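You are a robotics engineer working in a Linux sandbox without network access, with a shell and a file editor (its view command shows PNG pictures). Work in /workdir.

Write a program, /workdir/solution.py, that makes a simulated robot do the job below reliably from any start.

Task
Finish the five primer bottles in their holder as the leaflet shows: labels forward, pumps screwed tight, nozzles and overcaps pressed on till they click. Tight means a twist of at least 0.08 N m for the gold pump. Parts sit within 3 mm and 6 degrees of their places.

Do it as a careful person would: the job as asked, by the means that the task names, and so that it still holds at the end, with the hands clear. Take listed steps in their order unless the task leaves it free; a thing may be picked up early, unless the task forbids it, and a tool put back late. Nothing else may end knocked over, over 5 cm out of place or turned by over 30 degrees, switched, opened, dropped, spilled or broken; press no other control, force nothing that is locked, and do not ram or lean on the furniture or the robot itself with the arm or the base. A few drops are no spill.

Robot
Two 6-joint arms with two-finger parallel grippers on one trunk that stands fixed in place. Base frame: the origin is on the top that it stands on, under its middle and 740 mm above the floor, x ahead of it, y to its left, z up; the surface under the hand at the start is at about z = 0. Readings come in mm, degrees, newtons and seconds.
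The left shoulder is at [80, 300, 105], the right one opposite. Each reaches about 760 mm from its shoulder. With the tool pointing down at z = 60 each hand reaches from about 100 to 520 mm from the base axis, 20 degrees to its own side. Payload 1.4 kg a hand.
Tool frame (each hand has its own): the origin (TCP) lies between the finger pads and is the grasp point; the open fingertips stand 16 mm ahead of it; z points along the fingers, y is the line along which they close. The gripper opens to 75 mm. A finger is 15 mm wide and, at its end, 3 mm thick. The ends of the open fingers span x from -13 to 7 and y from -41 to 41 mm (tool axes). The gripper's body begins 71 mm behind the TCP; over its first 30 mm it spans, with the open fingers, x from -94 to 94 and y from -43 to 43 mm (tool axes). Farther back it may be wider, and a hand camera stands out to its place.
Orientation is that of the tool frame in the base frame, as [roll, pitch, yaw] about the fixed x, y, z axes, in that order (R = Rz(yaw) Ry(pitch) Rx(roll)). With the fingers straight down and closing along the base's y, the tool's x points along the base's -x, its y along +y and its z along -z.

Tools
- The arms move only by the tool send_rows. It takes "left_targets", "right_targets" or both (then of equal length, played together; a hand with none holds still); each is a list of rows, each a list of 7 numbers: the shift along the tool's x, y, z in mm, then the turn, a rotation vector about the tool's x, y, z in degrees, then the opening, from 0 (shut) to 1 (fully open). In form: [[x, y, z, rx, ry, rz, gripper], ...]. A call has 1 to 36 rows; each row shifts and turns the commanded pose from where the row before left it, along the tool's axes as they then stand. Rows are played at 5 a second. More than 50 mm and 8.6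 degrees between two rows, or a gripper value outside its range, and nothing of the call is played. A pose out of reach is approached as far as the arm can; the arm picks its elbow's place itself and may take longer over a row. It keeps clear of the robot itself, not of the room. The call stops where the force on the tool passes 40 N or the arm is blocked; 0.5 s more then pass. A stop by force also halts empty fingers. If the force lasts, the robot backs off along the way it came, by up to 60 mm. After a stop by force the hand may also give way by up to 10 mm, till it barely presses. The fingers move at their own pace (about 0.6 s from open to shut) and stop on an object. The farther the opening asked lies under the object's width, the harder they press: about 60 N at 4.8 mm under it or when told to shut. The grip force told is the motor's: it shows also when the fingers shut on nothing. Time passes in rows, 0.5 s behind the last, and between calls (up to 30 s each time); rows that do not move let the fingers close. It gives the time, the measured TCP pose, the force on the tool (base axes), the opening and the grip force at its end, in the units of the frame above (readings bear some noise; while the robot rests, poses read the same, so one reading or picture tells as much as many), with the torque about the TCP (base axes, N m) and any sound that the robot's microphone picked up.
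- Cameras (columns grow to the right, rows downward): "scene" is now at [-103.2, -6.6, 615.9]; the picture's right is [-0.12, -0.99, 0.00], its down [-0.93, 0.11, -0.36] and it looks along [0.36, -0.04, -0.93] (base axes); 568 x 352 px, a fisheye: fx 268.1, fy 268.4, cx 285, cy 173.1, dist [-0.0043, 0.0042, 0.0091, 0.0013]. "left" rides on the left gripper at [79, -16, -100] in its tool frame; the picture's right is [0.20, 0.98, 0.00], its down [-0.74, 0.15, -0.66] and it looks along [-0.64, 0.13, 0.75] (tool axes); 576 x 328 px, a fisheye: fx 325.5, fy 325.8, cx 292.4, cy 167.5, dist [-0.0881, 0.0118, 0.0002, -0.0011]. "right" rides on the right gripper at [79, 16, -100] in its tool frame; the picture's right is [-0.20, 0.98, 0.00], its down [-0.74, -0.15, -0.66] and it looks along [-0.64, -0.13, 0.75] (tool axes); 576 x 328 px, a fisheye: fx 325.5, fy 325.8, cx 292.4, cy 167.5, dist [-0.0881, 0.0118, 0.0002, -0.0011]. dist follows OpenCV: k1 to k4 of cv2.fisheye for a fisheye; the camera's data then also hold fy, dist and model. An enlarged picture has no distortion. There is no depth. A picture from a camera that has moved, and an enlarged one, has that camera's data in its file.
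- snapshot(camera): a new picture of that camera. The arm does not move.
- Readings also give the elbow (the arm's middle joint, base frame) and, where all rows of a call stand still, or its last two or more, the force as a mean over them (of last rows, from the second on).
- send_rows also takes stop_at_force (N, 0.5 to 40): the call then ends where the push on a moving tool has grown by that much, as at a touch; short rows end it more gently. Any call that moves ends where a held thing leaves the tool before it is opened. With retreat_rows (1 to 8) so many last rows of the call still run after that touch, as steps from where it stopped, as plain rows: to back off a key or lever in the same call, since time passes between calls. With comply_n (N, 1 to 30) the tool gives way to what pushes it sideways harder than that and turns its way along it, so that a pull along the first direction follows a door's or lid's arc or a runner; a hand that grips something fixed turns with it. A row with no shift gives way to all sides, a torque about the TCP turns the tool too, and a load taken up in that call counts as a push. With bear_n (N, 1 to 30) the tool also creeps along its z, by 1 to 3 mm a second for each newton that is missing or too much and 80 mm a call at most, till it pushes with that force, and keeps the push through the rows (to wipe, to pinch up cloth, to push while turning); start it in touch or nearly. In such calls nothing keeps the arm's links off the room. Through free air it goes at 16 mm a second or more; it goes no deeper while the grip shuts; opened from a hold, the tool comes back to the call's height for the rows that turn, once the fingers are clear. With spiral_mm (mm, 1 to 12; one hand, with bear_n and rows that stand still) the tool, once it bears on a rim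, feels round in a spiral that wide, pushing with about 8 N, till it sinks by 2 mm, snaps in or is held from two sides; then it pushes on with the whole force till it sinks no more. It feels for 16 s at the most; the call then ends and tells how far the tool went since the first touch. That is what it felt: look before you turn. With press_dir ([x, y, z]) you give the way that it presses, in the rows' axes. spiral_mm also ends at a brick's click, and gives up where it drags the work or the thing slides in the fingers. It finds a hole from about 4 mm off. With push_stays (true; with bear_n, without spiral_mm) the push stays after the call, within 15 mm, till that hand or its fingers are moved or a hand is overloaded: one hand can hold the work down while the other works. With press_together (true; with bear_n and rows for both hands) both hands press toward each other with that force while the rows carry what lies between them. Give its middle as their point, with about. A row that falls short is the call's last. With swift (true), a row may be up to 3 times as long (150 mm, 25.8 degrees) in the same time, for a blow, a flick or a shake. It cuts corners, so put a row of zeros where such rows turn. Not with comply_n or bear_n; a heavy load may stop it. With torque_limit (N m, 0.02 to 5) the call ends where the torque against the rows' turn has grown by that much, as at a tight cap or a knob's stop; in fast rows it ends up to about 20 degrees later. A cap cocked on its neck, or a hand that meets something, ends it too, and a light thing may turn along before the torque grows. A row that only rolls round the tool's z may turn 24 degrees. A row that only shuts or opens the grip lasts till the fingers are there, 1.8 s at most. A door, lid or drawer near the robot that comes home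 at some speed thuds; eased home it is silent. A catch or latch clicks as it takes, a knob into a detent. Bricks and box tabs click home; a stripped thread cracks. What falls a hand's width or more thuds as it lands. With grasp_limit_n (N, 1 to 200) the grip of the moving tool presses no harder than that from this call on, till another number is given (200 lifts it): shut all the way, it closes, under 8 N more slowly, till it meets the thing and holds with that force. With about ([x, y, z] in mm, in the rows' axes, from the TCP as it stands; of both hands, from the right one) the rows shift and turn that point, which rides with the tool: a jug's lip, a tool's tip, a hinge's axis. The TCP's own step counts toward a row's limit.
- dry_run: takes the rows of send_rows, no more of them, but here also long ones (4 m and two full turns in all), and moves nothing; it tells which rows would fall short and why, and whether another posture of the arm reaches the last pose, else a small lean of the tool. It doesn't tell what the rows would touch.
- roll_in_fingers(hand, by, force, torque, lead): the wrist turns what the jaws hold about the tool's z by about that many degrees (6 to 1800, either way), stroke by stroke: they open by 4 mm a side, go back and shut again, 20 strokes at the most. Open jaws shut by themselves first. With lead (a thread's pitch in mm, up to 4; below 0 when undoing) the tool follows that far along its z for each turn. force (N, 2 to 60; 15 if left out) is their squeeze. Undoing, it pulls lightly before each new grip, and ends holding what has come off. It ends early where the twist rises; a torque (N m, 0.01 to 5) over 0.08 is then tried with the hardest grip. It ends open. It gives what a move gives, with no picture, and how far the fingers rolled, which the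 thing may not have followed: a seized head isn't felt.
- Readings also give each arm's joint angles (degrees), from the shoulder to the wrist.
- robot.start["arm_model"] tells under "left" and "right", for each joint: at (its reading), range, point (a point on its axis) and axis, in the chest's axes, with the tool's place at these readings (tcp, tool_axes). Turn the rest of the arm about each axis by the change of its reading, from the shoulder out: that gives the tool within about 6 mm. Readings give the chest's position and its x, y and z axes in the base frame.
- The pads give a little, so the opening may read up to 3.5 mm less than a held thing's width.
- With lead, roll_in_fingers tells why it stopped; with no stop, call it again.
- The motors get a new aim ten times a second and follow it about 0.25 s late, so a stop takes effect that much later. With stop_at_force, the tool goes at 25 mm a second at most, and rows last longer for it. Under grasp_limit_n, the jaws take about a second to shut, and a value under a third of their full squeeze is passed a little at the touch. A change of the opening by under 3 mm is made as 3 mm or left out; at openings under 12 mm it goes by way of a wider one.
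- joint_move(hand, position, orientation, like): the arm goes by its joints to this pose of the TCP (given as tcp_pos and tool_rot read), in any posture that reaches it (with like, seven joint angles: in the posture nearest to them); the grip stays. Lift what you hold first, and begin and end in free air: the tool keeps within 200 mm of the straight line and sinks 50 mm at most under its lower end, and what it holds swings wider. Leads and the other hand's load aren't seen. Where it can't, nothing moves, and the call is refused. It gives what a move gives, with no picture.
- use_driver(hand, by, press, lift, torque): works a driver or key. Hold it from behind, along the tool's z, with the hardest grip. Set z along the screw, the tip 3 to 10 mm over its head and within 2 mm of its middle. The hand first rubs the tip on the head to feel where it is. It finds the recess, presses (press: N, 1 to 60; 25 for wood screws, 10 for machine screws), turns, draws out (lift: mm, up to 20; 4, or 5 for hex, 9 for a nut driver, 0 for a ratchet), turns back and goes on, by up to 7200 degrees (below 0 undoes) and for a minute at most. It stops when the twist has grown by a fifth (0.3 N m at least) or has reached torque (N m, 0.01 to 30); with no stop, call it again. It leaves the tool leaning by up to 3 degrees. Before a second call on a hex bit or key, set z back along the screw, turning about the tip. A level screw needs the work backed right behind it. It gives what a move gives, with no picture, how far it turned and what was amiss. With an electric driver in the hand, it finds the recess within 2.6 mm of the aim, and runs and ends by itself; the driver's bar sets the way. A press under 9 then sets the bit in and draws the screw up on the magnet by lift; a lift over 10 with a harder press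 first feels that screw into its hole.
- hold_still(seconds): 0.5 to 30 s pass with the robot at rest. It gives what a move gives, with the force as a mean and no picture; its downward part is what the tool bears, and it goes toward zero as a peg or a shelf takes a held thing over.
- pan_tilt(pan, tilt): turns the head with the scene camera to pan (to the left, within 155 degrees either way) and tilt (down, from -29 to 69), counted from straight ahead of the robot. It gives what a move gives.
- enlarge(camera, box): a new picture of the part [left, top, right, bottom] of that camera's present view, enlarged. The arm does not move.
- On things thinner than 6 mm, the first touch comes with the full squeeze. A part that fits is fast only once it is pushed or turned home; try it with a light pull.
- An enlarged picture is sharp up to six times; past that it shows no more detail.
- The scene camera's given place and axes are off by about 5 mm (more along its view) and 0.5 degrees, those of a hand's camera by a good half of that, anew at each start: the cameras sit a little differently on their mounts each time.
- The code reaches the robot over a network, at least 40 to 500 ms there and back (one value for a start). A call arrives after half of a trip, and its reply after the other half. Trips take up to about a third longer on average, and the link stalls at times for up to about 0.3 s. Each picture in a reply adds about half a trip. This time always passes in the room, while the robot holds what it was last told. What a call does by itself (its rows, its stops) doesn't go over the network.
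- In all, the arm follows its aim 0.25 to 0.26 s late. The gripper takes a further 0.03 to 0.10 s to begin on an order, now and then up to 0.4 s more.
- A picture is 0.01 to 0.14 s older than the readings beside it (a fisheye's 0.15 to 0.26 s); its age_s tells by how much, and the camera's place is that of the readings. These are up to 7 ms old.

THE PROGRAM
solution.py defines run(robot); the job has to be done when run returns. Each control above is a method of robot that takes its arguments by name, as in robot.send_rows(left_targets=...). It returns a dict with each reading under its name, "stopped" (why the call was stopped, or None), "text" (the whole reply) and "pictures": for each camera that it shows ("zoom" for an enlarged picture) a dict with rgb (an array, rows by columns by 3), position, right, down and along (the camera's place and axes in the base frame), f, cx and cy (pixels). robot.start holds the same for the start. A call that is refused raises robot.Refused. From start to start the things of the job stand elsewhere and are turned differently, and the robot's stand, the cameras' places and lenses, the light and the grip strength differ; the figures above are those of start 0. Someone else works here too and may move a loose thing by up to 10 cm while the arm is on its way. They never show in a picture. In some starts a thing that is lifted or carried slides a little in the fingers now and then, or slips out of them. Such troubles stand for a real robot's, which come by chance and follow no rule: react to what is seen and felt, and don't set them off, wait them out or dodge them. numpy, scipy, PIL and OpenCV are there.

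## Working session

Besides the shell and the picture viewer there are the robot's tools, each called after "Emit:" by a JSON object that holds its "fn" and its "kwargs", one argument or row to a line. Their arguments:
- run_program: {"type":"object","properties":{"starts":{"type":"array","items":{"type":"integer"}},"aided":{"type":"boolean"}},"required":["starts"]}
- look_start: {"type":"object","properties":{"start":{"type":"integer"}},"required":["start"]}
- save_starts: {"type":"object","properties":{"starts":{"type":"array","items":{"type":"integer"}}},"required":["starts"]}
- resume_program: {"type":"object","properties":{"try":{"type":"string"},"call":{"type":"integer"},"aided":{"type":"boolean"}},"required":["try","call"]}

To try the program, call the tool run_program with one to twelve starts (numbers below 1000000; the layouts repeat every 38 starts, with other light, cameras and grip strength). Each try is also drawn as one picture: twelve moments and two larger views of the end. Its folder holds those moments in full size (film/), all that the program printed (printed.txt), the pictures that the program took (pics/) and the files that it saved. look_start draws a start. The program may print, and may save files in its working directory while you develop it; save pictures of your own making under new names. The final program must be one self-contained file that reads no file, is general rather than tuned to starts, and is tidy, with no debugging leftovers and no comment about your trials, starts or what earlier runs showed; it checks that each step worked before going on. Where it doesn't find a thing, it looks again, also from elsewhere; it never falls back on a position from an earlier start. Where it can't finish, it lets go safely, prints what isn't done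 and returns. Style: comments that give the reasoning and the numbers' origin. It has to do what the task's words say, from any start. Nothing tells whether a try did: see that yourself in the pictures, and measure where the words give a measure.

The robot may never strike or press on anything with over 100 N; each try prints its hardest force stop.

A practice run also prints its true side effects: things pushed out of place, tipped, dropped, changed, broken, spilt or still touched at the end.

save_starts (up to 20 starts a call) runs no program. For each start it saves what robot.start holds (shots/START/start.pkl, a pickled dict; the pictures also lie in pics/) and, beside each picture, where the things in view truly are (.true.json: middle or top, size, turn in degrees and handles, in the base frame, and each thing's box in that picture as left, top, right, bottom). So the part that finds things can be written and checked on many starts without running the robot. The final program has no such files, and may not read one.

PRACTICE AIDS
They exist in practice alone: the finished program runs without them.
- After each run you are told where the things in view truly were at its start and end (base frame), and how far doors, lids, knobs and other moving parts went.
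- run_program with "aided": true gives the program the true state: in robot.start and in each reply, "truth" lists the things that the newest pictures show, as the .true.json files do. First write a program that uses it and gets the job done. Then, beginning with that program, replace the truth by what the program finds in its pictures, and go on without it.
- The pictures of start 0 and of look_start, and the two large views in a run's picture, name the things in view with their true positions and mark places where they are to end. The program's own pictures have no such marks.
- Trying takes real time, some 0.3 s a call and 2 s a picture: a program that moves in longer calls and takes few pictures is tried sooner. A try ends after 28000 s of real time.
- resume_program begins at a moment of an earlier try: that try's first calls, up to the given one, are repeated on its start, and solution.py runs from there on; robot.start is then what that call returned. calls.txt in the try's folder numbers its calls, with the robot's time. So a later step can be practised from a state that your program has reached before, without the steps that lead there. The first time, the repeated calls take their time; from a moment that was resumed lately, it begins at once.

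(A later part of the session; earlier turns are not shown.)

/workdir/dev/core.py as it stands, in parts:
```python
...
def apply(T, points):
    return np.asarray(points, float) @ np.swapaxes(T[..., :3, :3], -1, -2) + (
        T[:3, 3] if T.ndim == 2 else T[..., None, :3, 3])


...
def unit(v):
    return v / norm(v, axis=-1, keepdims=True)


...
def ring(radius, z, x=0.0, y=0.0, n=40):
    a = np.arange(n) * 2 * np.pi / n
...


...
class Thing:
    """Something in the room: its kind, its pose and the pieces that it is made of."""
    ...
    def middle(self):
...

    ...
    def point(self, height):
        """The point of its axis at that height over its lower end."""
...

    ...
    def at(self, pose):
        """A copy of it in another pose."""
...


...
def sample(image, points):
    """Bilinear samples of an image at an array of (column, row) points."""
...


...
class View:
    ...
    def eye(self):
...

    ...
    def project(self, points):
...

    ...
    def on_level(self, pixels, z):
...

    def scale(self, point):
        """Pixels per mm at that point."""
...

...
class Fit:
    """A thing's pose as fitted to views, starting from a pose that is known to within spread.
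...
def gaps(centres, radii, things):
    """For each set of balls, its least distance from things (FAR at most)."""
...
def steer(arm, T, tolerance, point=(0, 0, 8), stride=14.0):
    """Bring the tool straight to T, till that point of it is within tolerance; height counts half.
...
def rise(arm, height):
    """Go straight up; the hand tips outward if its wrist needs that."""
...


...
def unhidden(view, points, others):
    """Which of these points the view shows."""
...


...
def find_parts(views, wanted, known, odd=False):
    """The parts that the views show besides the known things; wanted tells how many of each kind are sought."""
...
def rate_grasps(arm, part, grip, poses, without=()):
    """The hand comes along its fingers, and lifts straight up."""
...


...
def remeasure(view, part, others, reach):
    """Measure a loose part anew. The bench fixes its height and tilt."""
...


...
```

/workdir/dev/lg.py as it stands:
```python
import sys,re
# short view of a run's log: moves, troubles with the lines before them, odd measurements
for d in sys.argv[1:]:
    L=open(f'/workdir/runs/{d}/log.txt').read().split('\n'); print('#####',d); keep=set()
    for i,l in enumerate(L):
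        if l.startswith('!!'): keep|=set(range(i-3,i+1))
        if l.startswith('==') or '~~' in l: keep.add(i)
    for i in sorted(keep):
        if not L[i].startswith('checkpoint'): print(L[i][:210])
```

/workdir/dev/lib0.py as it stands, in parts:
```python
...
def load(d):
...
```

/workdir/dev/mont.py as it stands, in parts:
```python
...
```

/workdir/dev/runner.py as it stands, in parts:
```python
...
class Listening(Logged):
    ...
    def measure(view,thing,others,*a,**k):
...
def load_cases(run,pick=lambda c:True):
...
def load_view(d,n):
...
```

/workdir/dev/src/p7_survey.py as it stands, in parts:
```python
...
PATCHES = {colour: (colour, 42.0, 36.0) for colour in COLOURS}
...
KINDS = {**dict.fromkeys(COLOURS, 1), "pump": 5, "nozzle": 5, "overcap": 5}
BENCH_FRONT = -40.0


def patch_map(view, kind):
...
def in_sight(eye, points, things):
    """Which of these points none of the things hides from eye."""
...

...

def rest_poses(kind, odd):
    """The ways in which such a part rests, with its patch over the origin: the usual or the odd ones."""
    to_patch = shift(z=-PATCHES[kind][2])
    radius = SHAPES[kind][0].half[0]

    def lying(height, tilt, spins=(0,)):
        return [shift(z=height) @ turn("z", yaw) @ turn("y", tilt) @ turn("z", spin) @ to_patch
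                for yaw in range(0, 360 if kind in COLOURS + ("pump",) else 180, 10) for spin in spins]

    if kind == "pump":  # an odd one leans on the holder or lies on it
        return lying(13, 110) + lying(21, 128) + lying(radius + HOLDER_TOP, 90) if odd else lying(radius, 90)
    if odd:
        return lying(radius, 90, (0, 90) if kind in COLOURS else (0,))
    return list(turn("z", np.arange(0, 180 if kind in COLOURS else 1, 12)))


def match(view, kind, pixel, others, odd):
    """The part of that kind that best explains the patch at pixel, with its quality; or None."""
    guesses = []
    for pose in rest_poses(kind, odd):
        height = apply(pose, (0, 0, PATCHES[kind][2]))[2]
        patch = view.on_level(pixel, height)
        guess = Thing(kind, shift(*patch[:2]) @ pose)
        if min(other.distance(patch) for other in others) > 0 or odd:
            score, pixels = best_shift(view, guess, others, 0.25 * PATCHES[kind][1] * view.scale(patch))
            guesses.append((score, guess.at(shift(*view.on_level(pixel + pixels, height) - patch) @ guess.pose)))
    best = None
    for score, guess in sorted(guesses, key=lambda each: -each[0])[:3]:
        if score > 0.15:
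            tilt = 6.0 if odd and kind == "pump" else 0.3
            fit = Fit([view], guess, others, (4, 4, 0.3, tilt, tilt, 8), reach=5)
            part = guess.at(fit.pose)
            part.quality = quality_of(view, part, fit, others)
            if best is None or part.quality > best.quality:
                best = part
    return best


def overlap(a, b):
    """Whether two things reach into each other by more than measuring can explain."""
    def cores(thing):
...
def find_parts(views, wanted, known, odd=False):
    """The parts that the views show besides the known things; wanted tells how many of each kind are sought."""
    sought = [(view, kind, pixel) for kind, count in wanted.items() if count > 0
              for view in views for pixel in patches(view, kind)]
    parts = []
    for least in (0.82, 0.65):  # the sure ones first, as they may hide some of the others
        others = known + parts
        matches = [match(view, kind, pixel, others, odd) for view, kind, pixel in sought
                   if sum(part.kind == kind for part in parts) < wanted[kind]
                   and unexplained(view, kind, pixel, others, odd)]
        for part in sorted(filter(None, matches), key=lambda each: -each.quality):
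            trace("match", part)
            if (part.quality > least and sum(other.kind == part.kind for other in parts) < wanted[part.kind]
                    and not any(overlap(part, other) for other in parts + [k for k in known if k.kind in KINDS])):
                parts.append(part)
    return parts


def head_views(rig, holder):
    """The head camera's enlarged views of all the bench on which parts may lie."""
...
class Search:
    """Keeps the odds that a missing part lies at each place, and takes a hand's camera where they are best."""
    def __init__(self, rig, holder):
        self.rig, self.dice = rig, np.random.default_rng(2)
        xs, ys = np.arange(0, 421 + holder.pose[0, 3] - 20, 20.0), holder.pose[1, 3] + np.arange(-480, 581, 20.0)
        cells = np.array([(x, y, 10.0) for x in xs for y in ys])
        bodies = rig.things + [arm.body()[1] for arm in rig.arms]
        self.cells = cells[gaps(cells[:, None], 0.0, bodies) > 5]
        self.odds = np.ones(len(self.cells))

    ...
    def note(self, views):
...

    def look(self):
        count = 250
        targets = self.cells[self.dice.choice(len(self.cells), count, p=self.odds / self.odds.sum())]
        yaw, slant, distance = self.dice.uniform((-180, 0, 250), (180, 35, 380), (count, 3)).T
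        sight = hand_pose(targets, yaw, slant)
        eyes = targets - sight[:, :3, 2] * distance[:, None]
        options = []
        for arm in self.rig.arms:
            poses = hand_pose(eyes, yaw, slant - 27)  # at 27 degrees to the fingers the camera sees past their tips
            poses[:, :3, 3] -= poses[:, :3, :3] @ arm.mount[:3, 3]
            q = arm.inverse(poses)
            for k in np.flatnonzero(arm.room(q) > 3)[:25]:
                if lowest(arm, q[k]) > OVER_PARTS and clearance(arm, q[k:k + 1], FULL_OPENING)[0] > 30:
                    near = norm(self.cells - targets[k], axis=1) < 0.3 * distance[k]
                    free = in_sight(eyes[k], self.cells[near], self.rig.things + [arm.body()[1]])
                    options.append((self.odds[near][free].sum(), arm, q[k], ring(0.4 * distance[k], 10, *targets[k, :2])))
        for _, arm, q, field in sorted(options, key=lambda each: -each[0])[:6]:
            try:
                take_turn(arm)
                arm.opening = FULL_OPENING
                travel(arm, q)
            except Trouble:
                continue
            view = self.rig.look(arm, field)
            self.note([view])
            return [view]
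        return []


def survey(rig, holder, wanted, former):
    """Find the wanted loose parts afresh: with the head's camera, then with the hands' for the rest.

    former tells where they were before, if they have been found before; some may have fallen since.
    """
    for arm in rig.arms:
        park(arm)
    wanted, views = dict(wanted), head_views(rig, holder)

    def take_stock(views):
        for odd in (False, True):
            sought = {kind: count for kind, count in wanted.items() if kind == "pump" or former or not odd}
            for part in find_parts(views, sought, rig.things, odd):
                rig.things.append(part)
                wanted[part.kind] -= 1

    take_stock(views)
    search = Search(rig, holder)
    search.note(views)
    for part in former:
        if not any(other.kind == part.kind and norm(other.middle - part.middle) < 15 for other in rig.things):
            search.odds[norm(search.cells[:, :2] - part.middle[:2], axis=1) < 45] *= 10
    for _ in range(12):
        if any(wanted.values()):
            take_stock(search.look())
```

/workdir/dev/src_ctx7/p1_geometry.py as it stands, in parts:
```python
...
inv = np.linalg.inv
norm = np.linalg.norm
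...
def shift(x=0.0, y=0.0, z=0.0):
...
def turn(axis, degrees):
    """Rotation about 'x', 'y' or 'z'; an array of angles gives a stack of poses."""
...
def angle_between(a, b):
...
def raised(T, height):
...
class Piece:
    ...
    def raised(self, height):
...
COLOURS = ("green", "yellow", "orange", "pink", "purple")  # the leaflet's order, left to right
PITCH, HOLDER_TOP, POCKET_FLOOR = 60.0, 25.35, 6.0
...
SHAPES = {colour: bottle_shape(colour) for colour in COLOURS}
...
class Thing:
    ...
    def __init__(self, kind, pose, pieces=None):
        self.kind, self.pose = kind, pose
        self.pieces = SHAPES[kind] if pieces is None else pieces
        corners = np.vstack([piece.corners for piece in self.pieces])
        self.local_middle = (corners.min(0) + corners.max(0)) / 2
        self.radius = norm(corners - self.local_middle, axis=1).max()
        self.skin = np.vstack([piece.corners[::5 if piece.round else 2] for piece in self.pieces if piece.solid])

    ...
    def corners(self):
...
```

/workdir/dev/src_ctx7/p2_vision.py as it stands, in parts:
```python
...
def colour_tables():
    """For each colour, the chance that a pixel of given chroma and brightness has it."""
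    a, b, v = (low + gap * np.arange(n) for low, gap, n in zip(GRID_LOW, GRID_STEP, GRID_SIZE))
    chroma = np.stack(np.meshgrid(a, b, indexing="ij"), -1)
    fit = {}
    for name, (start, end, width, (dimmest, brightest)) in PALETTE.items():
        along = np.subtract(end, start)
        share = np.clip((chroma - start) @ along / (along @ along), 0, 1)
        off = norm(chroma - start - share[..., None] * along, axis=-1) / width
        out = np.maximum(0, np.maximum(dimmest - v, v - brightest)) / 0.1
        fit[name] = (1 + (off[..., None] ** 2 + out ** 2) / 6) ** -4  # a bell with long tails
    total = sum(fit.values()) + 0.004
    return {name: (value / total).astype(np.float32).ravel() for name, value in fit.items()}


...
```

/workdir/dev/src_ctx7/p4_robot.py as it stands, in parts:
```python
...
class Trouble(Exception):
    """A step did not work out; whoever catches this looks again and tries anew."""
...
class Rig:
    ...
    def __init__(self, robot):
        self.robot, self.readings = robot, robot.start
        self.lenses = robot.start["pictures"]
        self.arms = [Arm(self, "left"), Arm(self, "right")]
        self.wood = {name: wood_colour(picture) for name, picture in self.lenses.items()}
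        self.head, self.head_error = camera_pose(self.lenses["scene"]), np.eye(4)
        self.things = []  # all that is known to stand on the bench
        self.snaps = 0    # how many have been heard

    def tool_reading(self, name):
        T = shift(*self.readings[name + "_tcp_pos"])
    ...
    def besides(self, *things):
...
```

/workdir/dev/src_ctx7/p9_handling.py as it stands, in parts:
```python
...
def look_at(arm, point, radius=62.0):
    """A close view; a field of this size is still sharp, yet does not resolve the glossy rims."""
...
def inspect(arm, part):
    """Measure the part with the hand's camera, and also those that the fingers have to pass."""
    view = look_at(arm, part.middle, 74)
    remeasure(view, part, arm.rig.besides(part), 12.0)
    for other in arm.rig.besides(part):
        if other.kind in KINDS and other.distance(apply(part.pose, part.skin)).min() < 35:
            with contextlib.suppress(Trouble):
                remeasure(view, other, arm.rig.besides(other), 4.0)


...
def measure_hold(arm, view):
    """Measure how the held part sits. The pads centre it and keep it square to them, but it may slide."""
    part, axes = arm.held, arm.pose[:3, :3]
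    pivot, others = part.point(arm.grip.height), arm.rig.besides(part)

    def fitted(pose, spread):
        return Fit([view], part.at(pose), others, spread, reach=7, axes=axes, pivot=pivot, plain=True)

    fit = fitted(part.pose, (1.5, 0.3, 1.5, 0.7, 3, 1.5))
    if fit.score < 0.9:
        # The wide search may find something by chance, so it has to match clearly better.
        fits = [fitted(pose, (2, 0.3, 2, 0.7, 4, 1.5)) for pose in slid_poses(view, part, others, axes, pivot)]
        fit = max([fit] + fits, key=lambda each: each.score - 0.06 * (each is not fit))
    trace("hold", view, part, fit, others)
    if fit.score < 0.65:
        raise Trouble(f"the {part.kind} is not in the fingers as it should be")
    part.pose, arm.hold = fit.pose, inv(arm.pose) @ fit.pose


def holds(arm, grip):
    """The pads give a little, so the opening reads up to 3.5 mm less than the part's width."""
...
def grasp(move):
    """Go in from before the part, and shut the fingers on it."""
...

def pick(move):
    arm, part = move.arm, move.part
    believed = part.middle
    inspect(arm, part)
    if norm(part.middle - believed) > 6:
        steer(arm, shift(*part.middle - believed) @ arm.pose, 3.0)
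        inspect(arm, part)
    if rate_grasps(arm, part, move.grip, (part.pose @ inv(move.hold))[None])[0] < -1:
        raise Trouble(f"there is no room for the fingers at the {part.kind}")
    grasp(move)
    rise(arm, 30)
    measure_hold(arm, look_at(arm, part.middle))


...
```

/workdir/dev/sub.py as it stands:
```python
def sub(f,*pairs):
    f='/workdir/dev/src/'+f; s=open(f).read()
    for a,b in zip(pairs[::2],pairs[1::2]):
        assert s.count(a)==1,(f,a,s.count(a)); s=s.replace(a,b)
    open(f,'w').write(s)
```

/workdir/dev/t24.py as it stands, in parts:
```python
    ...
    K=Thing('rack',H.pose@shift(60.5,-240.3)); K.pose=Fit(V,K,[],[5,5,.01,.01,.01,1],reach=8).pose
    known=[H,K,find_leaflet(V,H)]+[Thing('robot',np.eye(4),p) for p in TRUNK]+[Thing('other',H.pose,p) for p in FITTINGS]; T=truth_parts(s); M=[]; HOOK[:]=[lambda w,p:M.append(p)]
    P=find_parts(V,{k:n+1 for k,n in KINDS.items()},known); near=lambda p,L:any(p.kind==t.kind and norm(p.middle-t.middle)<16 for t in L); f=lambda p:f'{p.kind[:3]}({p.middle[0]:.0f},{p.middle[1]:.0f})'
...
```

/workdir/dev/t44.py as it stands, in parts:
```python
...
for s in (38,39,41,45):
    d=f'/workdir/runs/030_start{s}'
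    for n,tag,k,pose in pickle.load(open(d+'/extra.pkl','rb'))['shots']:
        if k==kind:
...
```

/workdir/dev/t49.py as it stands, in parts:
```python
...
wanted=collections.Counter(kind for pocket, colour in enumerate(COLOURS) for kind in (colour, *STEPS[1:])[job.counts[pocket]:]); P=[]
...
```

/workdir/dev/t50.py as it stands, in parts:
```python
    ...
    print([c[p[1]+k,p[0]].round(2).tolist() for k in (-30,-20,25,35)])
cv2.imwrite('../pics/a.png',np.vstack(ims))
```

View /workdir/pics/a.png

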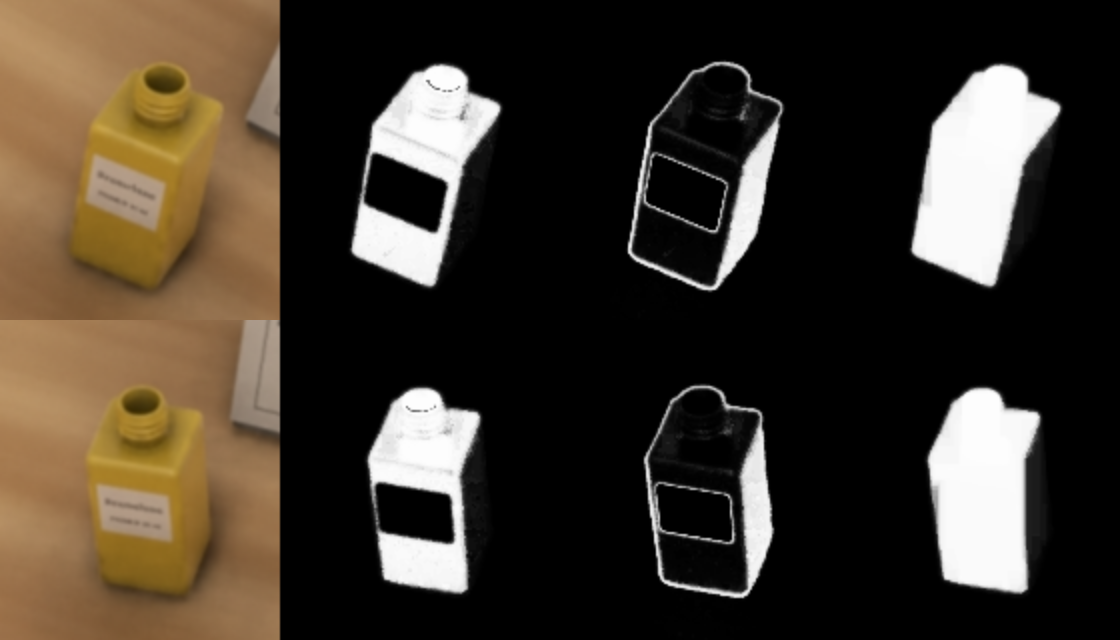

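```bash
cd /workdir/dev; python - <<'E'
from sub import sub
sub('p2_vision.py','''    total = sum(fit.values()) + 0.004
''','''    total = sum(fit.values()) + 0.004
    fit["yellow"] += 0.6 * fit["gold"]  # in the shade it mirrors the wood, and looks golden
''')
E
python build.py; cat old.py | head -30; sed -i "s/\[Thing('robot',np.eye(4),p) for p in TRUNK\]/[Thing('pole',np.eye(4))]/; s/^    mont(.*//" t24.py; nproc; for s in "0 1 2 3" "4 5 6 7" "8 9 10 11" "13 15 17 18"; do python t24.py $s > o_$(echo $s|cut -c1-2|tr -d ' ').txt 2>&1 & done; wait; cat o_0.txt o_4.txt o_8.txt o_13.txt | cut -c1-260
```

```text
"""Views of the early survey runs."""
from exp_cal import *
import lib0
RUNS={**{s:f'../runs/005_start{s}' for s in range(6)},**{s:f'../runs/008_start{s}' for s in (6,7,8,9,10,11,13,15,17,18)}}
def old_views(s):
    P=lib0.load(RUNS[s]); wood=wood_colour(P[0]); V=[]
    for p in P:
        if not p['zoom']: continue
        parts=[]
        for name,side in(('left',1),('right',-1)):
            q=np.delete(p['state'][name+'_joint angles'],2)
            parts+=[Thing('robot',forward(side,q),hand_pieces(75)+CAMERA_PIECES[side])]+[Thing('robot',f,x) for f,x in zip(link_poses(side,q),LINK_PIECES)]
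        V.append(View(p,camera_pose(p),wood,parts))
    return V
2
0 19s 19 [] low [] miss ['ove(172,-327)'] rej ['ove(253,-47)0.55', 'ove(253,-47)0.55'] odd []
1 20s 20 [] low [] miss [] rej ['noz(522,-202)0.64', 'noz(522,-202)0.64'] odd []
2 34s 17 [] low ['noz(350,-45)0.65'] miss ['ove(134,-428)'] rej ['pum(335,-132)0.63', 'pum(335,-132)0.63'] odd []
3 8s 20 [] low [] miss [] rej ['noz(118,-170)0.61', 'noz(458,-286)0.51'] odd []
4 22s 19 [] low ['pum(403,290)0.66'] miss ['pin(28,477)'] rej ['noz(482,338)0.53', 'noz(332,478)0.52'] odd []
5 17s 20 [] low [] miss [] rej ['noz(455,296)0.53', 'noz(495,48)0.53'] odd []
6 20s 20 ['nozzle'] low ['noz(490,252)0.66'] miss [] rej ['pin(357,308)0.57', 'noz(351,437)0.47'] odd [('pum(247,5)', np.float64(-0.63), np.float64(0.89))]
7 16s 20 [] low [] miss [] rej ['noz(508,272)0.61', 'noz(508,272)0.61'] odd []
8 17s 20 [] low [] miss [] rej ['noz(225,-174)0.51', 'noz(225,-174)0.51'] odd []
9 17s 20 [] low [] miss [] rej ['pin(292,417)0.58', 'noz(547,399)0.58'] odd []
10 16s 19 [] low [] miss ['pum(188,-364)'] rej ['noz(256,244)0.58', 'noz(526,-263)0.53'] odd []
11 17s 20 [] low [] miss [] rej ['noz(495,40)0.57', 'noz(495,40)0.57'] odd []
13 26s 19 [] low ['noz(439,31)0.67'] miss [] rej ['pin(303,222)0.64', 'noz(499,-279)0.62'] odd []
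15 21s 18 [] low ['ove(355,-266)0.66'] miss ['pum(157,-376)'] rej ['pin(373,129)0.64', 'noz(194,-322)0.46'] odd []
17 16s 17 [] low [] miss ['gre(333,646)'] rej ['noz(321,584)0.61', 'noz(321,584)0.60'] odd []
18 14s 20 [] low [] miss [] rej ['pin(473,145)0.62', 'noz(276,255)0.61'] odd []
```

```bash
cd /workdir/dev; cat t44.py; cat > t51.py <<'E'
from runner import *
import glob
def feat(view,part,others):
    R=part.pieces[0].half[0]; H=2*part.local_middle[2]; to=unit(view.eye-part.middle); c=to@part.axis; h=H if c>0 else 0
    radii=(3,6) if part.kind=='overcap' else (0.6,1.5)
    inner=apply(part.pose,np.vstack([ring(r,h,n=12) for r in radii]))
    rim=apply(part.pose,ring(R-.7 if part.kind=='overcap' else 5.6,h,n=24))
    L=lambda P:sample(view.rgb,view.project(P)).mean(1)
    vis=unhidden(view,inner,others).mean(); w=view.wood.mean()
    return c,vis,np.median(L(inner))/w,np.percentile(L(inner),15)/w,np.median(L(rim))/w,view.scale(part.middle)
rows=[]
for d in sorted(glob.glob('/workdir/runs/030*')+glob.glob('/workdir/runs/028*')):
    run=d.split('/')[-1]
    for c in load_cases(run,lambda c:c['what']=='measure' and c['thing'][0] in('nozzle','overcap')):
        try: p=c['thing'].at(measure(c['view'],c['thing'],c['others'],*c['a'],**c['k']))
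        except Trouble: continue
        rows.append((run,c['n'],'m',p.kind,p.pose,feat(c['view'],p,c['others'])))
    X=pickle.load(open(d+'/extra.pkl','rb'))
    for n,tag,kind,pose in X.get('shots',[]):
        v=load_view(d,n); p=Thing(kind,pose)
        try: remeasure(v,p,[],16)
        except Trouble: continue
        rows.append((run,n,tag,kind,p.pose,feat(v,p,[])))
pickle.dump(rows,open('ends.pkl','wb'))
ims=[]
for kind in('nozzle','overcap'):
    R=sorted([r for r in rows if r[3]==kind and abs(r[5][0])>.25 and r[5][1]>.9],key=lambda r:r[5][2]/(r[5][4] if kind=='nozzle' else 1)); print(kind,len(R)); tiles=[]
    for r in R[:36]:
        v=load_view('/workdir/runs/'+r[0],r[1]); p=Thing(kind,r[4]); s=int(p.radius*v.scale(p.middle)*1.1)
        im=cv2.getRectSubPix(v.rgb,(2*s,2*s),tuple(map(float,v.project(p.middle)))); im=cv2.resize((255*(im/255)**.7).astype(np.uint8)[...,::-1],(120,120))
        cv2.putText(im,f'{r[5][2]:.2f}/{r[5][4]:.2f}',(2,12),0,.42,(255,0,0),1); cv2.putText(im,f'c{r[5][0]:.2f} {r[2]}',(2,115),0,.42,(255,0,0),1); tiles.append(im)
    ims+=[np.hstack(tiles[i:i+12]) for i in range(0,36,12)]
cv2.imwrite('../pics/a.png',np.vstack(ims))
E
time python t51.py
```

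```text
from runner import *
kind=sys.argv[1]; ims=[]
for s in (38,39,41,45):
    d=f'/workdir/runs/030_start{s}'
    for n,tag,k,pose in pickle.load(open(d+'/extra.pkl','rb'))['shots']:
        if k==kind:
            v=load_view(d,n); p=Thing(k,pose); ims.append(overlay(v,[],crop=(p.middle,p.radius*1.45),zoom=128,text=f'{s} {n}\n{tag}',gamma=.7))
ims+=[np.zeros_like(ims[0])]*(-len(ims)%12)
cv2.imwrite('/workdir/pics/a.png',np.vstack([np.hstack(ims[i:i+12]) for i in range(0,len(ims),12)]))
nozzle 93
overcap 89
real	0m12.935s
user	0m12.882s
sys	0m0.164s
```

View /workdir/pics/a.png

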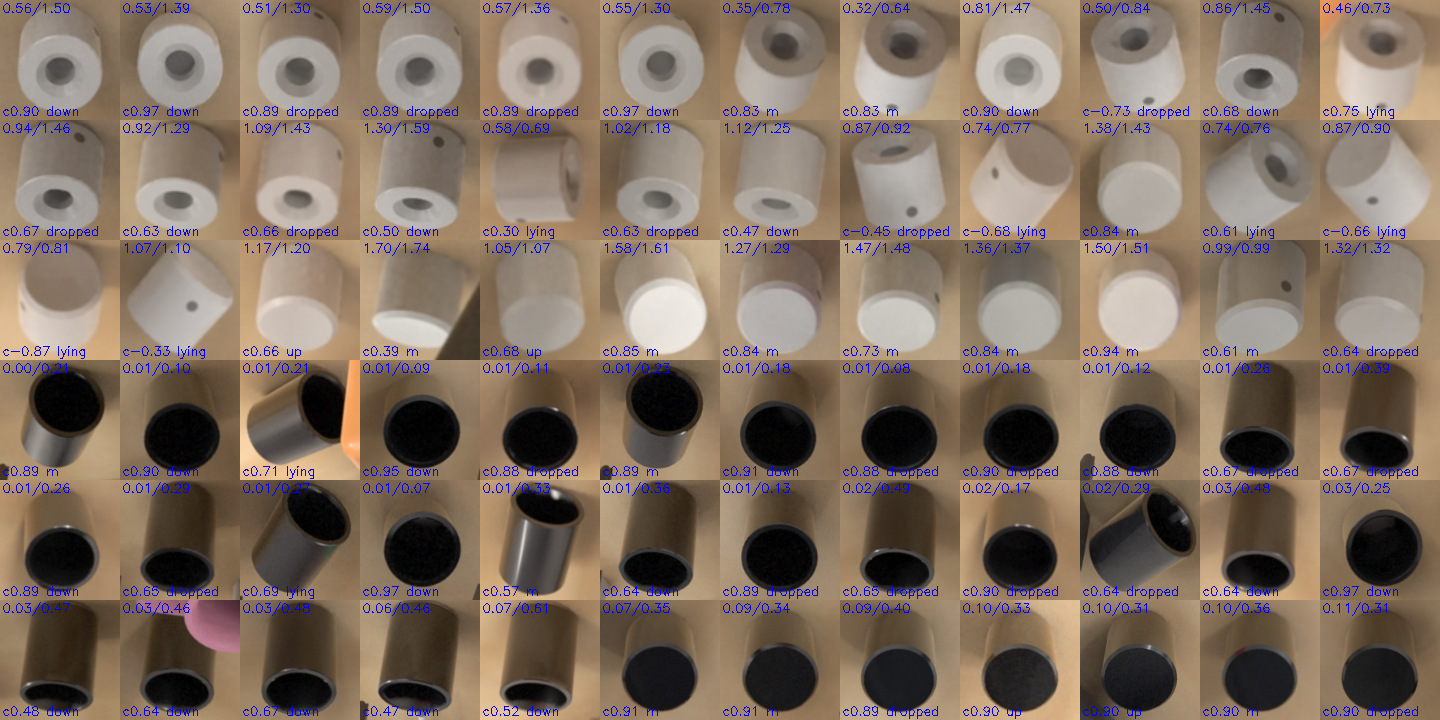

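```bash
cd /workdir/dev; cat > t52.py <<'E'
from runner import *
import glob
rows=pickle.load(open('ends.pkl','rb'))
def feat(view,part):
    h=2*part.local_middle[2]*((view.eye-part.middle)@part.axis>0); c=unit(view.eye-part.point(h))@part.axis
    L=lambda P:sample(view.rgb,view.project(P)).mean(1)
    if part.kind=='nozzle': return c,np.percentile(L(apply(part.pose,np.vstack([ring(r,h,n=12) for r in (1,2,3)]))),12)/np.median(L(apply(part.pose,ring(5.6,h))))
    return c,np.median(L(apply(part.pose,np.vstack([ring(r,h,n=12) for r in (2,4.5,7)]))))/np.percentile(L(ring(32,0,*part.middle[:2])),65)
out=[(r[0],r[1],r[2],r[3],r[4],feat(load_view('/workdir/runs/'+r[0],r[1]),Thing(r[3],r[4]))) for r in rows if r[5][1]>.9]
for d in sorted(glob.glob('/workdir/runs/030*')+glob.glob('/workdir/runs/028*')):
    X=pickle.load(open(d+'/extra.pkl','rb'))['views']; run=d.split('/')[-1]
    for r in X:
        if r['name']=='scene' and r['n']>70:
            v=load_view(d,r['n'])
            for p in find_parts([v],{'nozzle':5,'overcap':5},[Thing('pole',np.eye(4))]):
                if p.quality>.72: out.append((run,r['n'],'head',p.kind,p.pose,feat(v,p)))
ims=[]
for kind in('nozzle','overcap'):
    R=sorted([r for r in out if r[3]==kind and abs(r[5][0])>.45],key=lambda r:r[5][1]); print(kind,len(R),' '.join(f'{r[5][1]:.3f}{r[2][0]*(r[2]=="head")}' for r in R[:70])); tiles=[]
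    k=16 if kind=='nozzle' else 24
    for r in R[k:k+24]:
        v=load_view('/workdir/runs/'+r[0],r[1]); p=Thing(kind,r[4]); s=int(p.radius*v.scale(p.middle)*1.1)
        im=cv2.getRectSubPix(v.rgb,(2*s,2*s),tuple(map(float,v.project(p.middle)))); im=cv2.resize((255*(im/255)**.7).astype(np.uint8)[...,::-1],(110,110))
        cv2.putText(im,f'{r[5][1]:.3f}',(2,12),0,.42,(255,0,0),1); cv2.putText(im,f'c{r[5][0]:.2f} {r[2]}',(2,105),0,.42,(255,0,0),1); tiles.append(im)
    ims+=[np.hstack(tiles[i:i+12]) for i in range(0,24,12)]
cv2.imwrite('../pics/a.png',np.vstack(ims))
E
time python t52.py
```

```text
nozzle 286 0.331 0.333 0.334h 0.334 0.335 0.336 0.342 0.344h 0.364 0.381 0.393 0.406h 0.406 0.412 0.414h 0.435h 0.440h 0.462 0.469 0.479 0.499 0.513 0.516 0.527 0.639 0.801 0.952 0.954 0.954 0.958h 0.960 0.960 0.960h 0.963 0.967h 0.967 0.968 0.968h 0.969h 0.970h 0.972h 0.973 0.973h 0.973h 0.973 0.973 0.973h 0.974 0.975h 0.975h 0.975h 0.976h 0.976h 0.976 0.978h 0.978h 0.978h 0.979h 0.979 0.979h 0.979h 0.979h 0.979 0.980h 0.980 0.980h 0.980h 0.980h 0.980h 0.981
overcap 254 0.004 0.004 0.005 0.006 0.007 0.007 0.008 0.009 0.009 0.009 0.009 0.011 0.011 0.011 0.012 0.012 0.013 0.013 0.014 0.014h 0.015h 0.016 0.019 0.022 0.025 0.027 0.028 0.028h 0.029 0.033h 0.041h 0.041h 0.074 0.090 0.091 0.099 0.102 0.105 0.110 0.111 0.111 0.114 0.129 0.146 0.178 0.193 0.197 0.256 0.258 0.280 0.321 0.323h 0.323h 0.325h 0.325h 0.327h 0.327h 0.327h 0.329 0.331h 0.334h 0.336h 0.336h 0.339h 0.340h 0.340h 0.342h 0.342h 0.342h 0.342h
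real	1m27.475s
user	1m27.402s
sys	0m0.172s
```

View /workdir/pics/a.png

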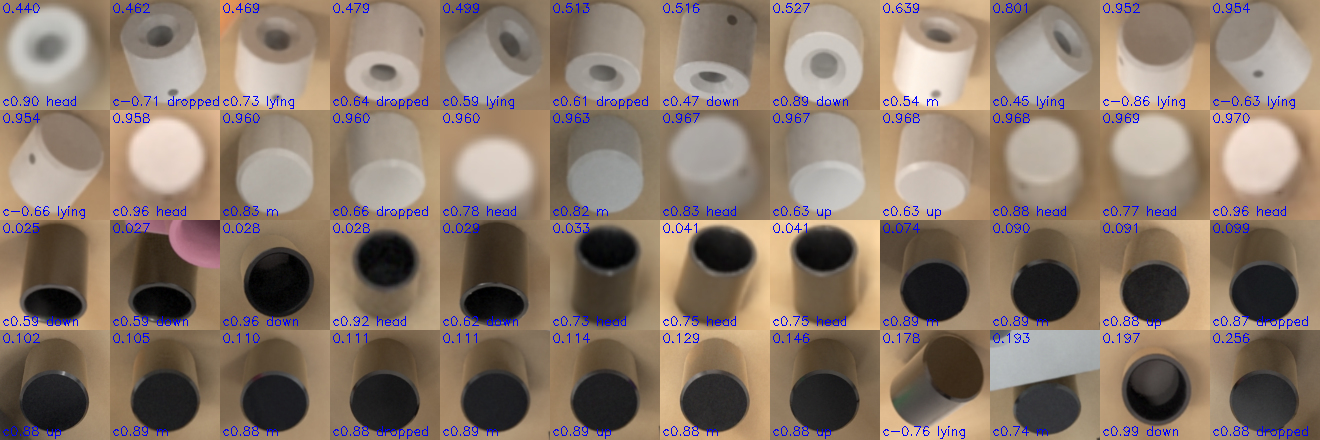

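```bash
cd /workdir/dev; python lg.py 030_start45 030_start38 030_start41 | grep -v "File " | grep -B3 '!!' | cut -c1-170; ls ../runs/030_start45/dbg | tr '\n' ' ' | cut -c1-300; python mont.py 3 450 ../runs/030_start45/dbg/01[78]*.jpg
```

```text
  lags 1 1 2 1 1 1 2 1 1 0
  [183] gripped width 14.6 force 25.9
  [185] hold nozzle score 0.00 seen 0.00 moved [ 0. -0. -0.  0. -0. -0.]
!! [185 266s 319r] the nozzle is not in the fingers as it should be | stopped=None 1.86 times; it has an f, cx and cy of its own
--
  lags 2 2 1 2 1 2 4 4
  [318] gripped width 14.6 force 25.9
  [320] hold nozzle score 1.00 seen 0.55 moved [-0.5  0.1  1.5 -0.2 -3.7 -0.2]
!! [322 492s 542r] the left arm cannot go straight there | stopped=None 
  lags 2 1 2 1 2 3 3 4 4 4
  [349] gripped width 24.5 force 15.8
  [351] hold overcap score 0.99 seen 0.76 moved [-0.1 -0.  -0.9  0.  -1.2 -0.1]
!! [353 534s 590r] the right arm cannot go straight there | stopped=None 
  lags 3 2 1 1 1
  [390] gripped width 14.6 force 26.1
  [392] hold nozzle score 1.00 seen 0.47 moved [-1.5 -0.1  0.1 -0.   0.2  0.1]
!! [394 602s 667r] the right arm cannot go straight there | stopped=None 
  lags 2 4 4 1 1 1
  [419] gripped width 24.9 force 16.2
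  [421] hold overcap score 0.97 seen 0.71 moved [ 0.1 -0.1 -0.7 -0.2 -1.2  0.3]
!! [423 642s 712r] the right arm cannot go straight there | stopped=None 
  lags 2 3 1 1 0
  [444] gripped width 2.5 force 22.1
  [446] hold pump score 0.95 seen 0.55 moved [0.  0.1 0.3 0.  0.9 0. ]
!! [446 674s 745r] there is no clear way for the right arm | stopped=None 1.72 times; it has an f, cx and cy of its own
  lags 2 3 2 3 3 3 3 2
  [471] gripped width 14.6 force 25.6
  [473] hold nozzle score 0.97 seen 0.57 moved [ 0.8  0.2  1.7 -0.3 -3.2 -0.4]
!! [473 720s 801r] the left arm does not reach there | stopped=None 1.81 times; it has an f, cx and cy of its own
--
  lags 3 4 1 2 3
  [529] gripped width 33.7 force 26.4
  [531] hold orange score 0.95 seen 0.70 moved [-0.4 -0.1 -0.1 -0.  -0.2  0.2]
!! [533 810s 914r] the right arm cannot go straight there | stopped=None 
--
drop nozzle(150,74,100|0) [11.   6.7  0. ]
  [271] ~~ send_rows stopped=None heard: thud
  [274] measure overcap score 0.03 seen 0.86 moved [-17.8 -10.5   0.   -0.    0.    0. ]
!! [274 406s 470r] the overcap is not where it should be | stopped=None 2.03 times; it has an f, cx and cy of its own
  lags 2 1 6 6 6 4 4
  [290] gripped width 24.0 force 29.0
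  [292] hold pump score 0.83 seen 0.54 moved [-1.3  0.1  0.3  0.   0.1  0.2]
!! [294 437s 503r] the right arm cannot go straight there | stopped=None 
--
  lags 1 1 1 1 2 2 2
  [333] gripped width 24.5 force 16.5
  [335] hold overcap score 0.98 seen 0.77 moved [-0.1  0.  -0.3  0.2 -1.8  0. ]
!! [337 504s 579r] the right arm cannot go straight there | stopped=None 
  lags 1 1 1 1 1
  [381] gripped width 14.5 force 22.9
  [383] hold nozzle score 1.00 seen 0.49 moved [-0.8  0.2  0.2 -0.1 -1.1 -0.1]
!! [385 578s 666r] the left arm cannot go straight there | stopped=None 
--
  lags 1 2 1 2 2 2 3
  [442] gripped width 33.5 force 29.5
  [444] hold orange score 0.98 seen 0.51 moved [ 0.3 -0.1 -1.4  0.1 -0.4  0.3]
!! [446 665s 756r] the left arm cannot go straight there | stopped=None 
--
drop nozzle(229,-228,142|32) [-18.7  16.3   0. ]
  [268] ~~ send_rows stopped=None heard: thud
  [271] measure overcap score 0.17 seen 0.87 moved [ 15.2 -27.6   0.1  -0.   -0.   -0.3]
!! [271 418s 466r] the overcap is not where it should be | stopped=None 2.20 times; it has an f, cx and cy of its own
--
  lags 1 1 1 1 2 2
  [404] gripped width 33.5 force 28.1
  [406] hold orange score 0.96 seen 0.52 moved [ 0.4 -0.1 -0.8 -0.  -0.3 -0.1]
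!! [408 628s 687r] the left arm cannot go straight there | stopped=None 
0105_0.jpg 0114_1.jpg 0117_2.jpg 0138_3.jpg 0146_4.jpg 0149_5.jpg 0170_6.jpg 0185_7.jpg 0190_8.jpg 0209_0.jpg 0209_9.jpg 0219_1.jpg 0222_2.jpg 0243_3.jpg 0251_4.jpg 0254_5.jpg 0275_6.jpg 0285_7.jpg 0288_8.jpg 0309_0.jpg 0309_1.jpg 0309_9.jpg 0320_2.jpg 0327_3.jpg 0338_4.jpg 0351_5.jpg 0358_6.jpg 037
```

View /workdir/pics/a.png

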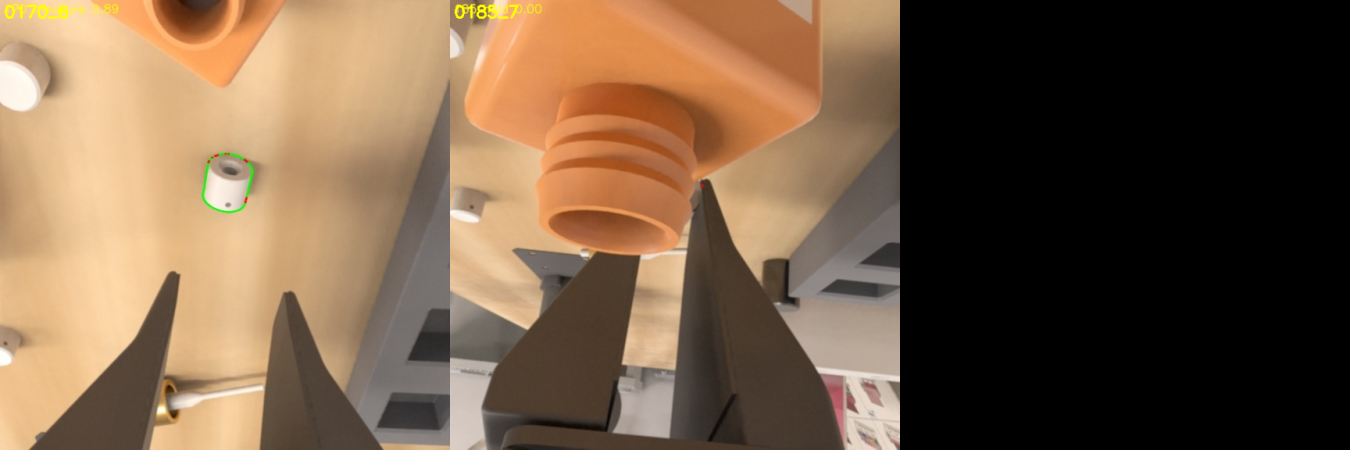

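```bash
cd /workdir/dev; python - <<'E'
from sub import sub
sub('p7_survey.py',
'''def rest_poses(kind, odd):
    """The ways in which such a part rests, with its patch over the origin: the usual or the odd ones."""
    to_patch = shift(z=-PATCHES[kind][2])
    radius = SHAPES[kind][0].half[0]

    def lying(height, tilt, spins=(0,)):
        return [shift(z=height) @ turn("z", yaw) @ turn("y", tilt) @ turn("z", spin) @ to_patch
                for yaw in range(0, 360 if kind in COLOURS + ("pump",) else 180, 10) for spin in spins]

    if kind == "pump":  # an odd one leans on the holder or lies on it
        return lying(13, 110) + lying(21, 128) + lying(radius + HOLDER_TOP, 90) if odd else lying(radius, 90)
    if odd:
        return lying(radius, 90, (0, 90) if kind in COLOURS else (0,))
    return list(turn("z", np.arange(0, 180 if kind in COLOURS else 1, 12)))
''','''def rest_poses(kind, odd):
    """The usual or the odd ways in which such a part rests, with its patch over the origin.

    Each comes with whether something has to prop the part up for it.
    """
    def tipped(tilt, floor=0.0):
        pose = turn("y", tilt) @ shift(z=-PATCHES[kind][2])
        pose = raised(pose, floor - Thing(kind, pose).corners()[:, 2].min())
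        yaws = np.arange(0, 360, 10) if tilt else np.arange(0, 90 if kind in COLOURS else 1, 12)
        return [(each @ turn("z", spin), floor > 0 or tilt % 90 > 0)
                for each in turn("z", yaws) @ pose for spin in ((0, 90) if kind in COLOURS else (0,))]

    if not odd:
        return tipped(90 if kind == "pump" else 0)
    if kind == "pump":  # its tube leans on the holder, or its head has slid into a pocket
        return tipped(110) + tipped(128, POCKET_FLOOR) + tipped(90, HOLDER_TOP)
    leaning = tipped(55) + tipped(72) + tipped(110) if kind in COLOURS else []
    return tipped(90) + tipped(0, HOLDER_TOP) + tipped(90, HOLDER_TOP) + leaning


def tell_ends(view, part, others):
    """A nozzle's or overcap's outline is much the same either way round; its open end shows as a dark hole."""
    if part.kind not in ("nozzle", "overcap") or part.ends_known:
        return
    length = 2 * part.local_middle[2]
    other_way = part.pose @ shift(z=length) @ turn("x", 180)
    top_shown, foot_shown = sorted((part.pose, other_way), key=lambda pose: -pose[:3, 2] @ (view.eye - part.middle))
    slant = angle_between(top_shown[:3, 2], view.eye - apply(top_shown, (0, 0, length)))

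    def face(*radii):
        return apply(top_shown, np.vstack([ring(radius, length, n=12) for radius in radii]))

    def brightness(points, percentile=50):
        return np.percentile(sample(view.rgb, view.project(points)).mean(1), percentile) + 0.1

    if slant > 62 or not unhidden(view, face(2, 6), others).all():
        return
    if part.kind == "nozzle":  # a hole is at most 0.8 times as bright as the ring round it, a top at least 0.95
        is_open, sure = brightness(face(1, 2, 3), 12) < 0.85 * brightness(face(5.6)), True
    else:
        # The inside is at most 0.04 times as bright as the bench, unless the camera looks right
        # down it. The glossy top has 0.3, but only 0.07 where it mirrors the hand.
        share = brightness(face(2, 4.5, 7)) / brightness(ring(32, 0, *part.middle[:2]), 65)
        is_open, sure = share < 0.055, share < 0.04 or share > 0.25
    part.pose, part.ends_known = foot_shown if is_open else top_shown, sure
''',
'''    for pose in rest_poses(kind, odd):
        height = apply(pose, (0, 0, PATCHES[kind][2]))[2]
        patch = view.on_level(pixel, height)
        guess = Thing(kind, shift(*patch[:2]) @ pose)
        if min(other.distance(patch) for other in others) > 0 or odd:
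''','''    guess = Thing(kind, np.eye(4))
    for pose, propped in rest_poses(kind, odd):
        height = apply(pose, (0, 0, PATCHES[kind][2]))[2]
        patch = view.on_level(pixel, height)
        guess = guess.at(shift(*patch[:2]) @ pose)
        if gaps(apply(guess.pose, guess.skin), 0.0, others) < 12 if propped else gaps(patch[None], 0.0, others) > 0:
''',
'''            tilt = 6.0 if odd and kind == "pump" else 0.3
            fit = Fit([view], guess, others, (4, 4, 0.3, tilt, tilt, 8), reach=5)
''','''            tilt = 6.0 if odd and PATCHES[kind][2] > 30 else 0.3  # the long ones may lean on something
            fit = Fit([view], guess, others, (4, 4, 0.3, tilt, tilt, 8), reach=5)
''',
'''                best = part
    return best
''','''                best = part
    if best:
        tell_ends(view, best, others)
    return best
''',
'''    for least in (0.82, 0.65):  # the sure ones first, as they may hide some of the others''','''    for least in (SURE, 0.65):  # the sure ones first, as they may hide some of the others''',
'''BENCH_FRONT = -40.0
''','''BENCH_FRONT = -40.0
SURE = 0.78  # a match's quality; labels, tabs and shadows that happen to look like a part get up to about 0.67
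''',
'''        self.rig, self.dice = rig, np.random.default_rng(2)
''','''        self.rig = rig
''',
'''    def look(self):
        count = 250
        targets = self.cells[self.dice.choice(len(self.cells), count, p=self.odds / self.odds.sum())]
        yaw, slant, distance = self.dice.uniform((-180, 0, 250), (180, 35, 380), (count, 3)).T
''','''    def near(self, part):
        return norm(self.cells[:, :2] - part.middle[:2], axis=1) < 45

    def look(self):
        count, dice = 250, self.rig.dice
        targets = self.cells[dice.choice(len(self.cells), count, p=self.odds / self.odds.sum())]
        yaw, slant, distance = dice.uniform((-180, 0, 250), (180, 35, 380), (count, 3)).T
''',
'''    wanted, views = dict(wanted), head_views(rig, holder)

    def take_stock(views):
        for odd in (False, True):
            sought = {kind: count for kind, count in wanted.items() if kind == "pump" or former or not odd}
            for part in find_parts(views, sought, rig.things, odd):
                rig.things.append(part)
                wanted[part.kind] -= 1

    take_stock(views)
    search = Search(rig, holder)
    search.note(views)
    for part in former:
        if not any(other.kind == part.kind and norm(other.middle - part.middle) < 15 for other in rig.things):
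            search.odds[norm(search.cells[:, :2] - part.middle[:2], axis=1) < 45] *= 10
    for _ in range(12):
        if any(wanted.values()):
            take_stock(search.look())
''','''    wanted, unsure, search = dict(wanted), [], Search(rig, holder)

    def is_near(part, others):
        return any(other.kind == part.kind and norm(other.middle - part.middle) < 15 for other in others)

    def accept(part):
        if wanted[part.kind] > 0 and not any(overlap(part, other) for other in rig.things if other.kind in KINDS):
            rig.things.append(part)
            wanted[part.kind] -= 1

    def take_stock(views, odd_kinds):
        """A doubtful match has to be seen a second time; till then it only draws the search there."""
        search.note(views)
        earlier = list(unsure)
        for odd in (False, True):
            sought = {kind: count for kind, count in wanted.items() if kind in odd_kinds or not odd}
            for part in find_parts(views, sought, rig.things, odd):
                if part.quality > SURE or is_near(part, earlier):
                    accept(part)
                else:
                    unsure.append(part)
                    search.odds[search.near(part)] = 10

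    take_stock(head_views(rig, holder), KINDS if former else ["pump"])
    for part in former:
        if not is_near(part, rig.things):
            search.odds[search.near(part)] *= 10
    for look in range(16):
        if any(wanted.values()):
            take_stock(search.look(), KINDS if former or look > 4 else ["pump"])
    for part in sorted(unsure, key=lambda each: -each.quality):
        accept(part)
''',
'''            view = self.rig.look(arm, field)
            self.note([view])
            return [view]
''','''            return [self.rig.look(arm, field)]
''')
sub('p1_geometry.py','''        self.kind, self.pose = kind, pose
''','''        self.kind, self.pose = kind, pose
        self.quality, self.ends_known = 1.0, False  # how well it matched when found; whether its open end has been made out
''')
sub('p4_robot.py','''        self.snaps = 0    # how many have been heard
''','''        self.snaps = 0    # how many have been heard
        self.dice = np.random.default_rng(2)
''')
sub('p9_handling.py','''    remeasure(view, part, arm.rig.besides(part), 12.0)
''','''    try:
        remeasure(view, part, arm.rig.besides(part), 12.0)
    except Trouble:  # it may have rolled, or been pushed
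        remeasure(view, part, arm.rig.besides(part), 36.0)
    tell_ends(view, part, arm.rig.besides(part))
''',
'''    fit = fitted(part.pose, (1.5, 0.3, 1.5, 0.7, 3, 1.5))
''','''    if in_sight(view.eye, apply(part.pose, part.skin), others).mean() < 0.4 and holds(arm, arm.grip):
        return  # something stands before it; it is measured again before it is let go
    fit = fitted(part.pose, (1.5, 0.3, 1.5, 0.7, 3, 1.5))
''',
'''def pick(move):
    arm, part = move.arm, move.part
    believed = part.middle
    inspect(arm, part)
    if norm(part.middle - believed) > 6:
        steer(arm, shift(*part.middle - believed) @ arm.pose, 3.0)
        inspect(arm, part)
    if rate_grasps(arm, part, move.grip, (part.pose @ inv(move.hold))[None])[0] < -1:
        raise Trouble(f"there is no room for the fingers at the {part.kind}")
    grasp(move)
    rise(arm, 30)
    measure_hold(arm, look_at(arm, part.middle))
''','''def still_suits(move):
    """Measure the part from close by, and tell whether the move can be made as planned."""
    arm, part = move.arm, move.part
    believed = part.at(part.pose)
    inspect(arm, part)
    if 6 < norm(part.middle - believed.middle) < 15:
        steer(arm, shift(*part.middle - believed.middle) @ arm.pose, 3.0)
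        inspect(arm, part)
    return (norm(part.middle - believed.middle) < 15 and part.axis @ believed.axis > 0
            and rate_grasps(arm, part, move.grip, (part.pose @ inv(move.hold))[None])[0] > -1)


def pick(move):
    grasp(move)
    rise(move.arm, 30)
    measure_hold(move.arm, look_at(move.arm, move.part.middle))
''')
sub('pa_job.py','''        pick(move)
''','''        if not still_suits(move):
            return
        pick(move)
''')
E
python build.py; python t49.py 030_start39 445 511 | cut -c1-900; ls ../runs/030_start{38,41,45}/ck*; grep -h ^stock ../runs/030_start{38,41,45}/log.txt | cut -c1-30
```

```text
['nozzle(196,148,7|0)1.00', 'nozzle(164,104,7|0)1.00', 'nozzle(434,104,7|0)1.00', 'nozzle(203,-60,7|0)1.00', 'nozzle(69,-63,7|0)1.00', 'pump(530,-264,12|90)0.97', 'pink(103,152,38|0)0.97', 'yellow(461,325,38|0)0.97', 'pump(262,-142,12|90)0.95', 'pump(449,-41,12|90)0.94', 'pump(390,-284,12|90)0.94', 'pump(168,-96,12|90)0.92', 'purple(479,38,38|0)0.91', 'overcap(558,-191,15|0)0.88', 'overcap(224,-286,15|0)0.84', 'overcap(163,-166,15|0)0.84', 'overcap(172,198,15|180)0.77', 'green(138,-1,17|90)0.93', 'orange(510,-131,17|92)0.92', 'overcap(292,164,38|90)0.81']
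Counter()
rejected []
../runs/030_start38/ck460.pkl
../runs/030_start41/ck421.pkl
../runs/030_start45/ck545.pkl
stock [104 128s 160r] ['green(
stock [496 743s 851r] ['nozzle
stock [95 111s 142r] ['pink(38
stock [437 654s 727r] ['pink(3
stock [96 124s 156r] ['pink(27
stock [570 851s 966r] ['green(
```

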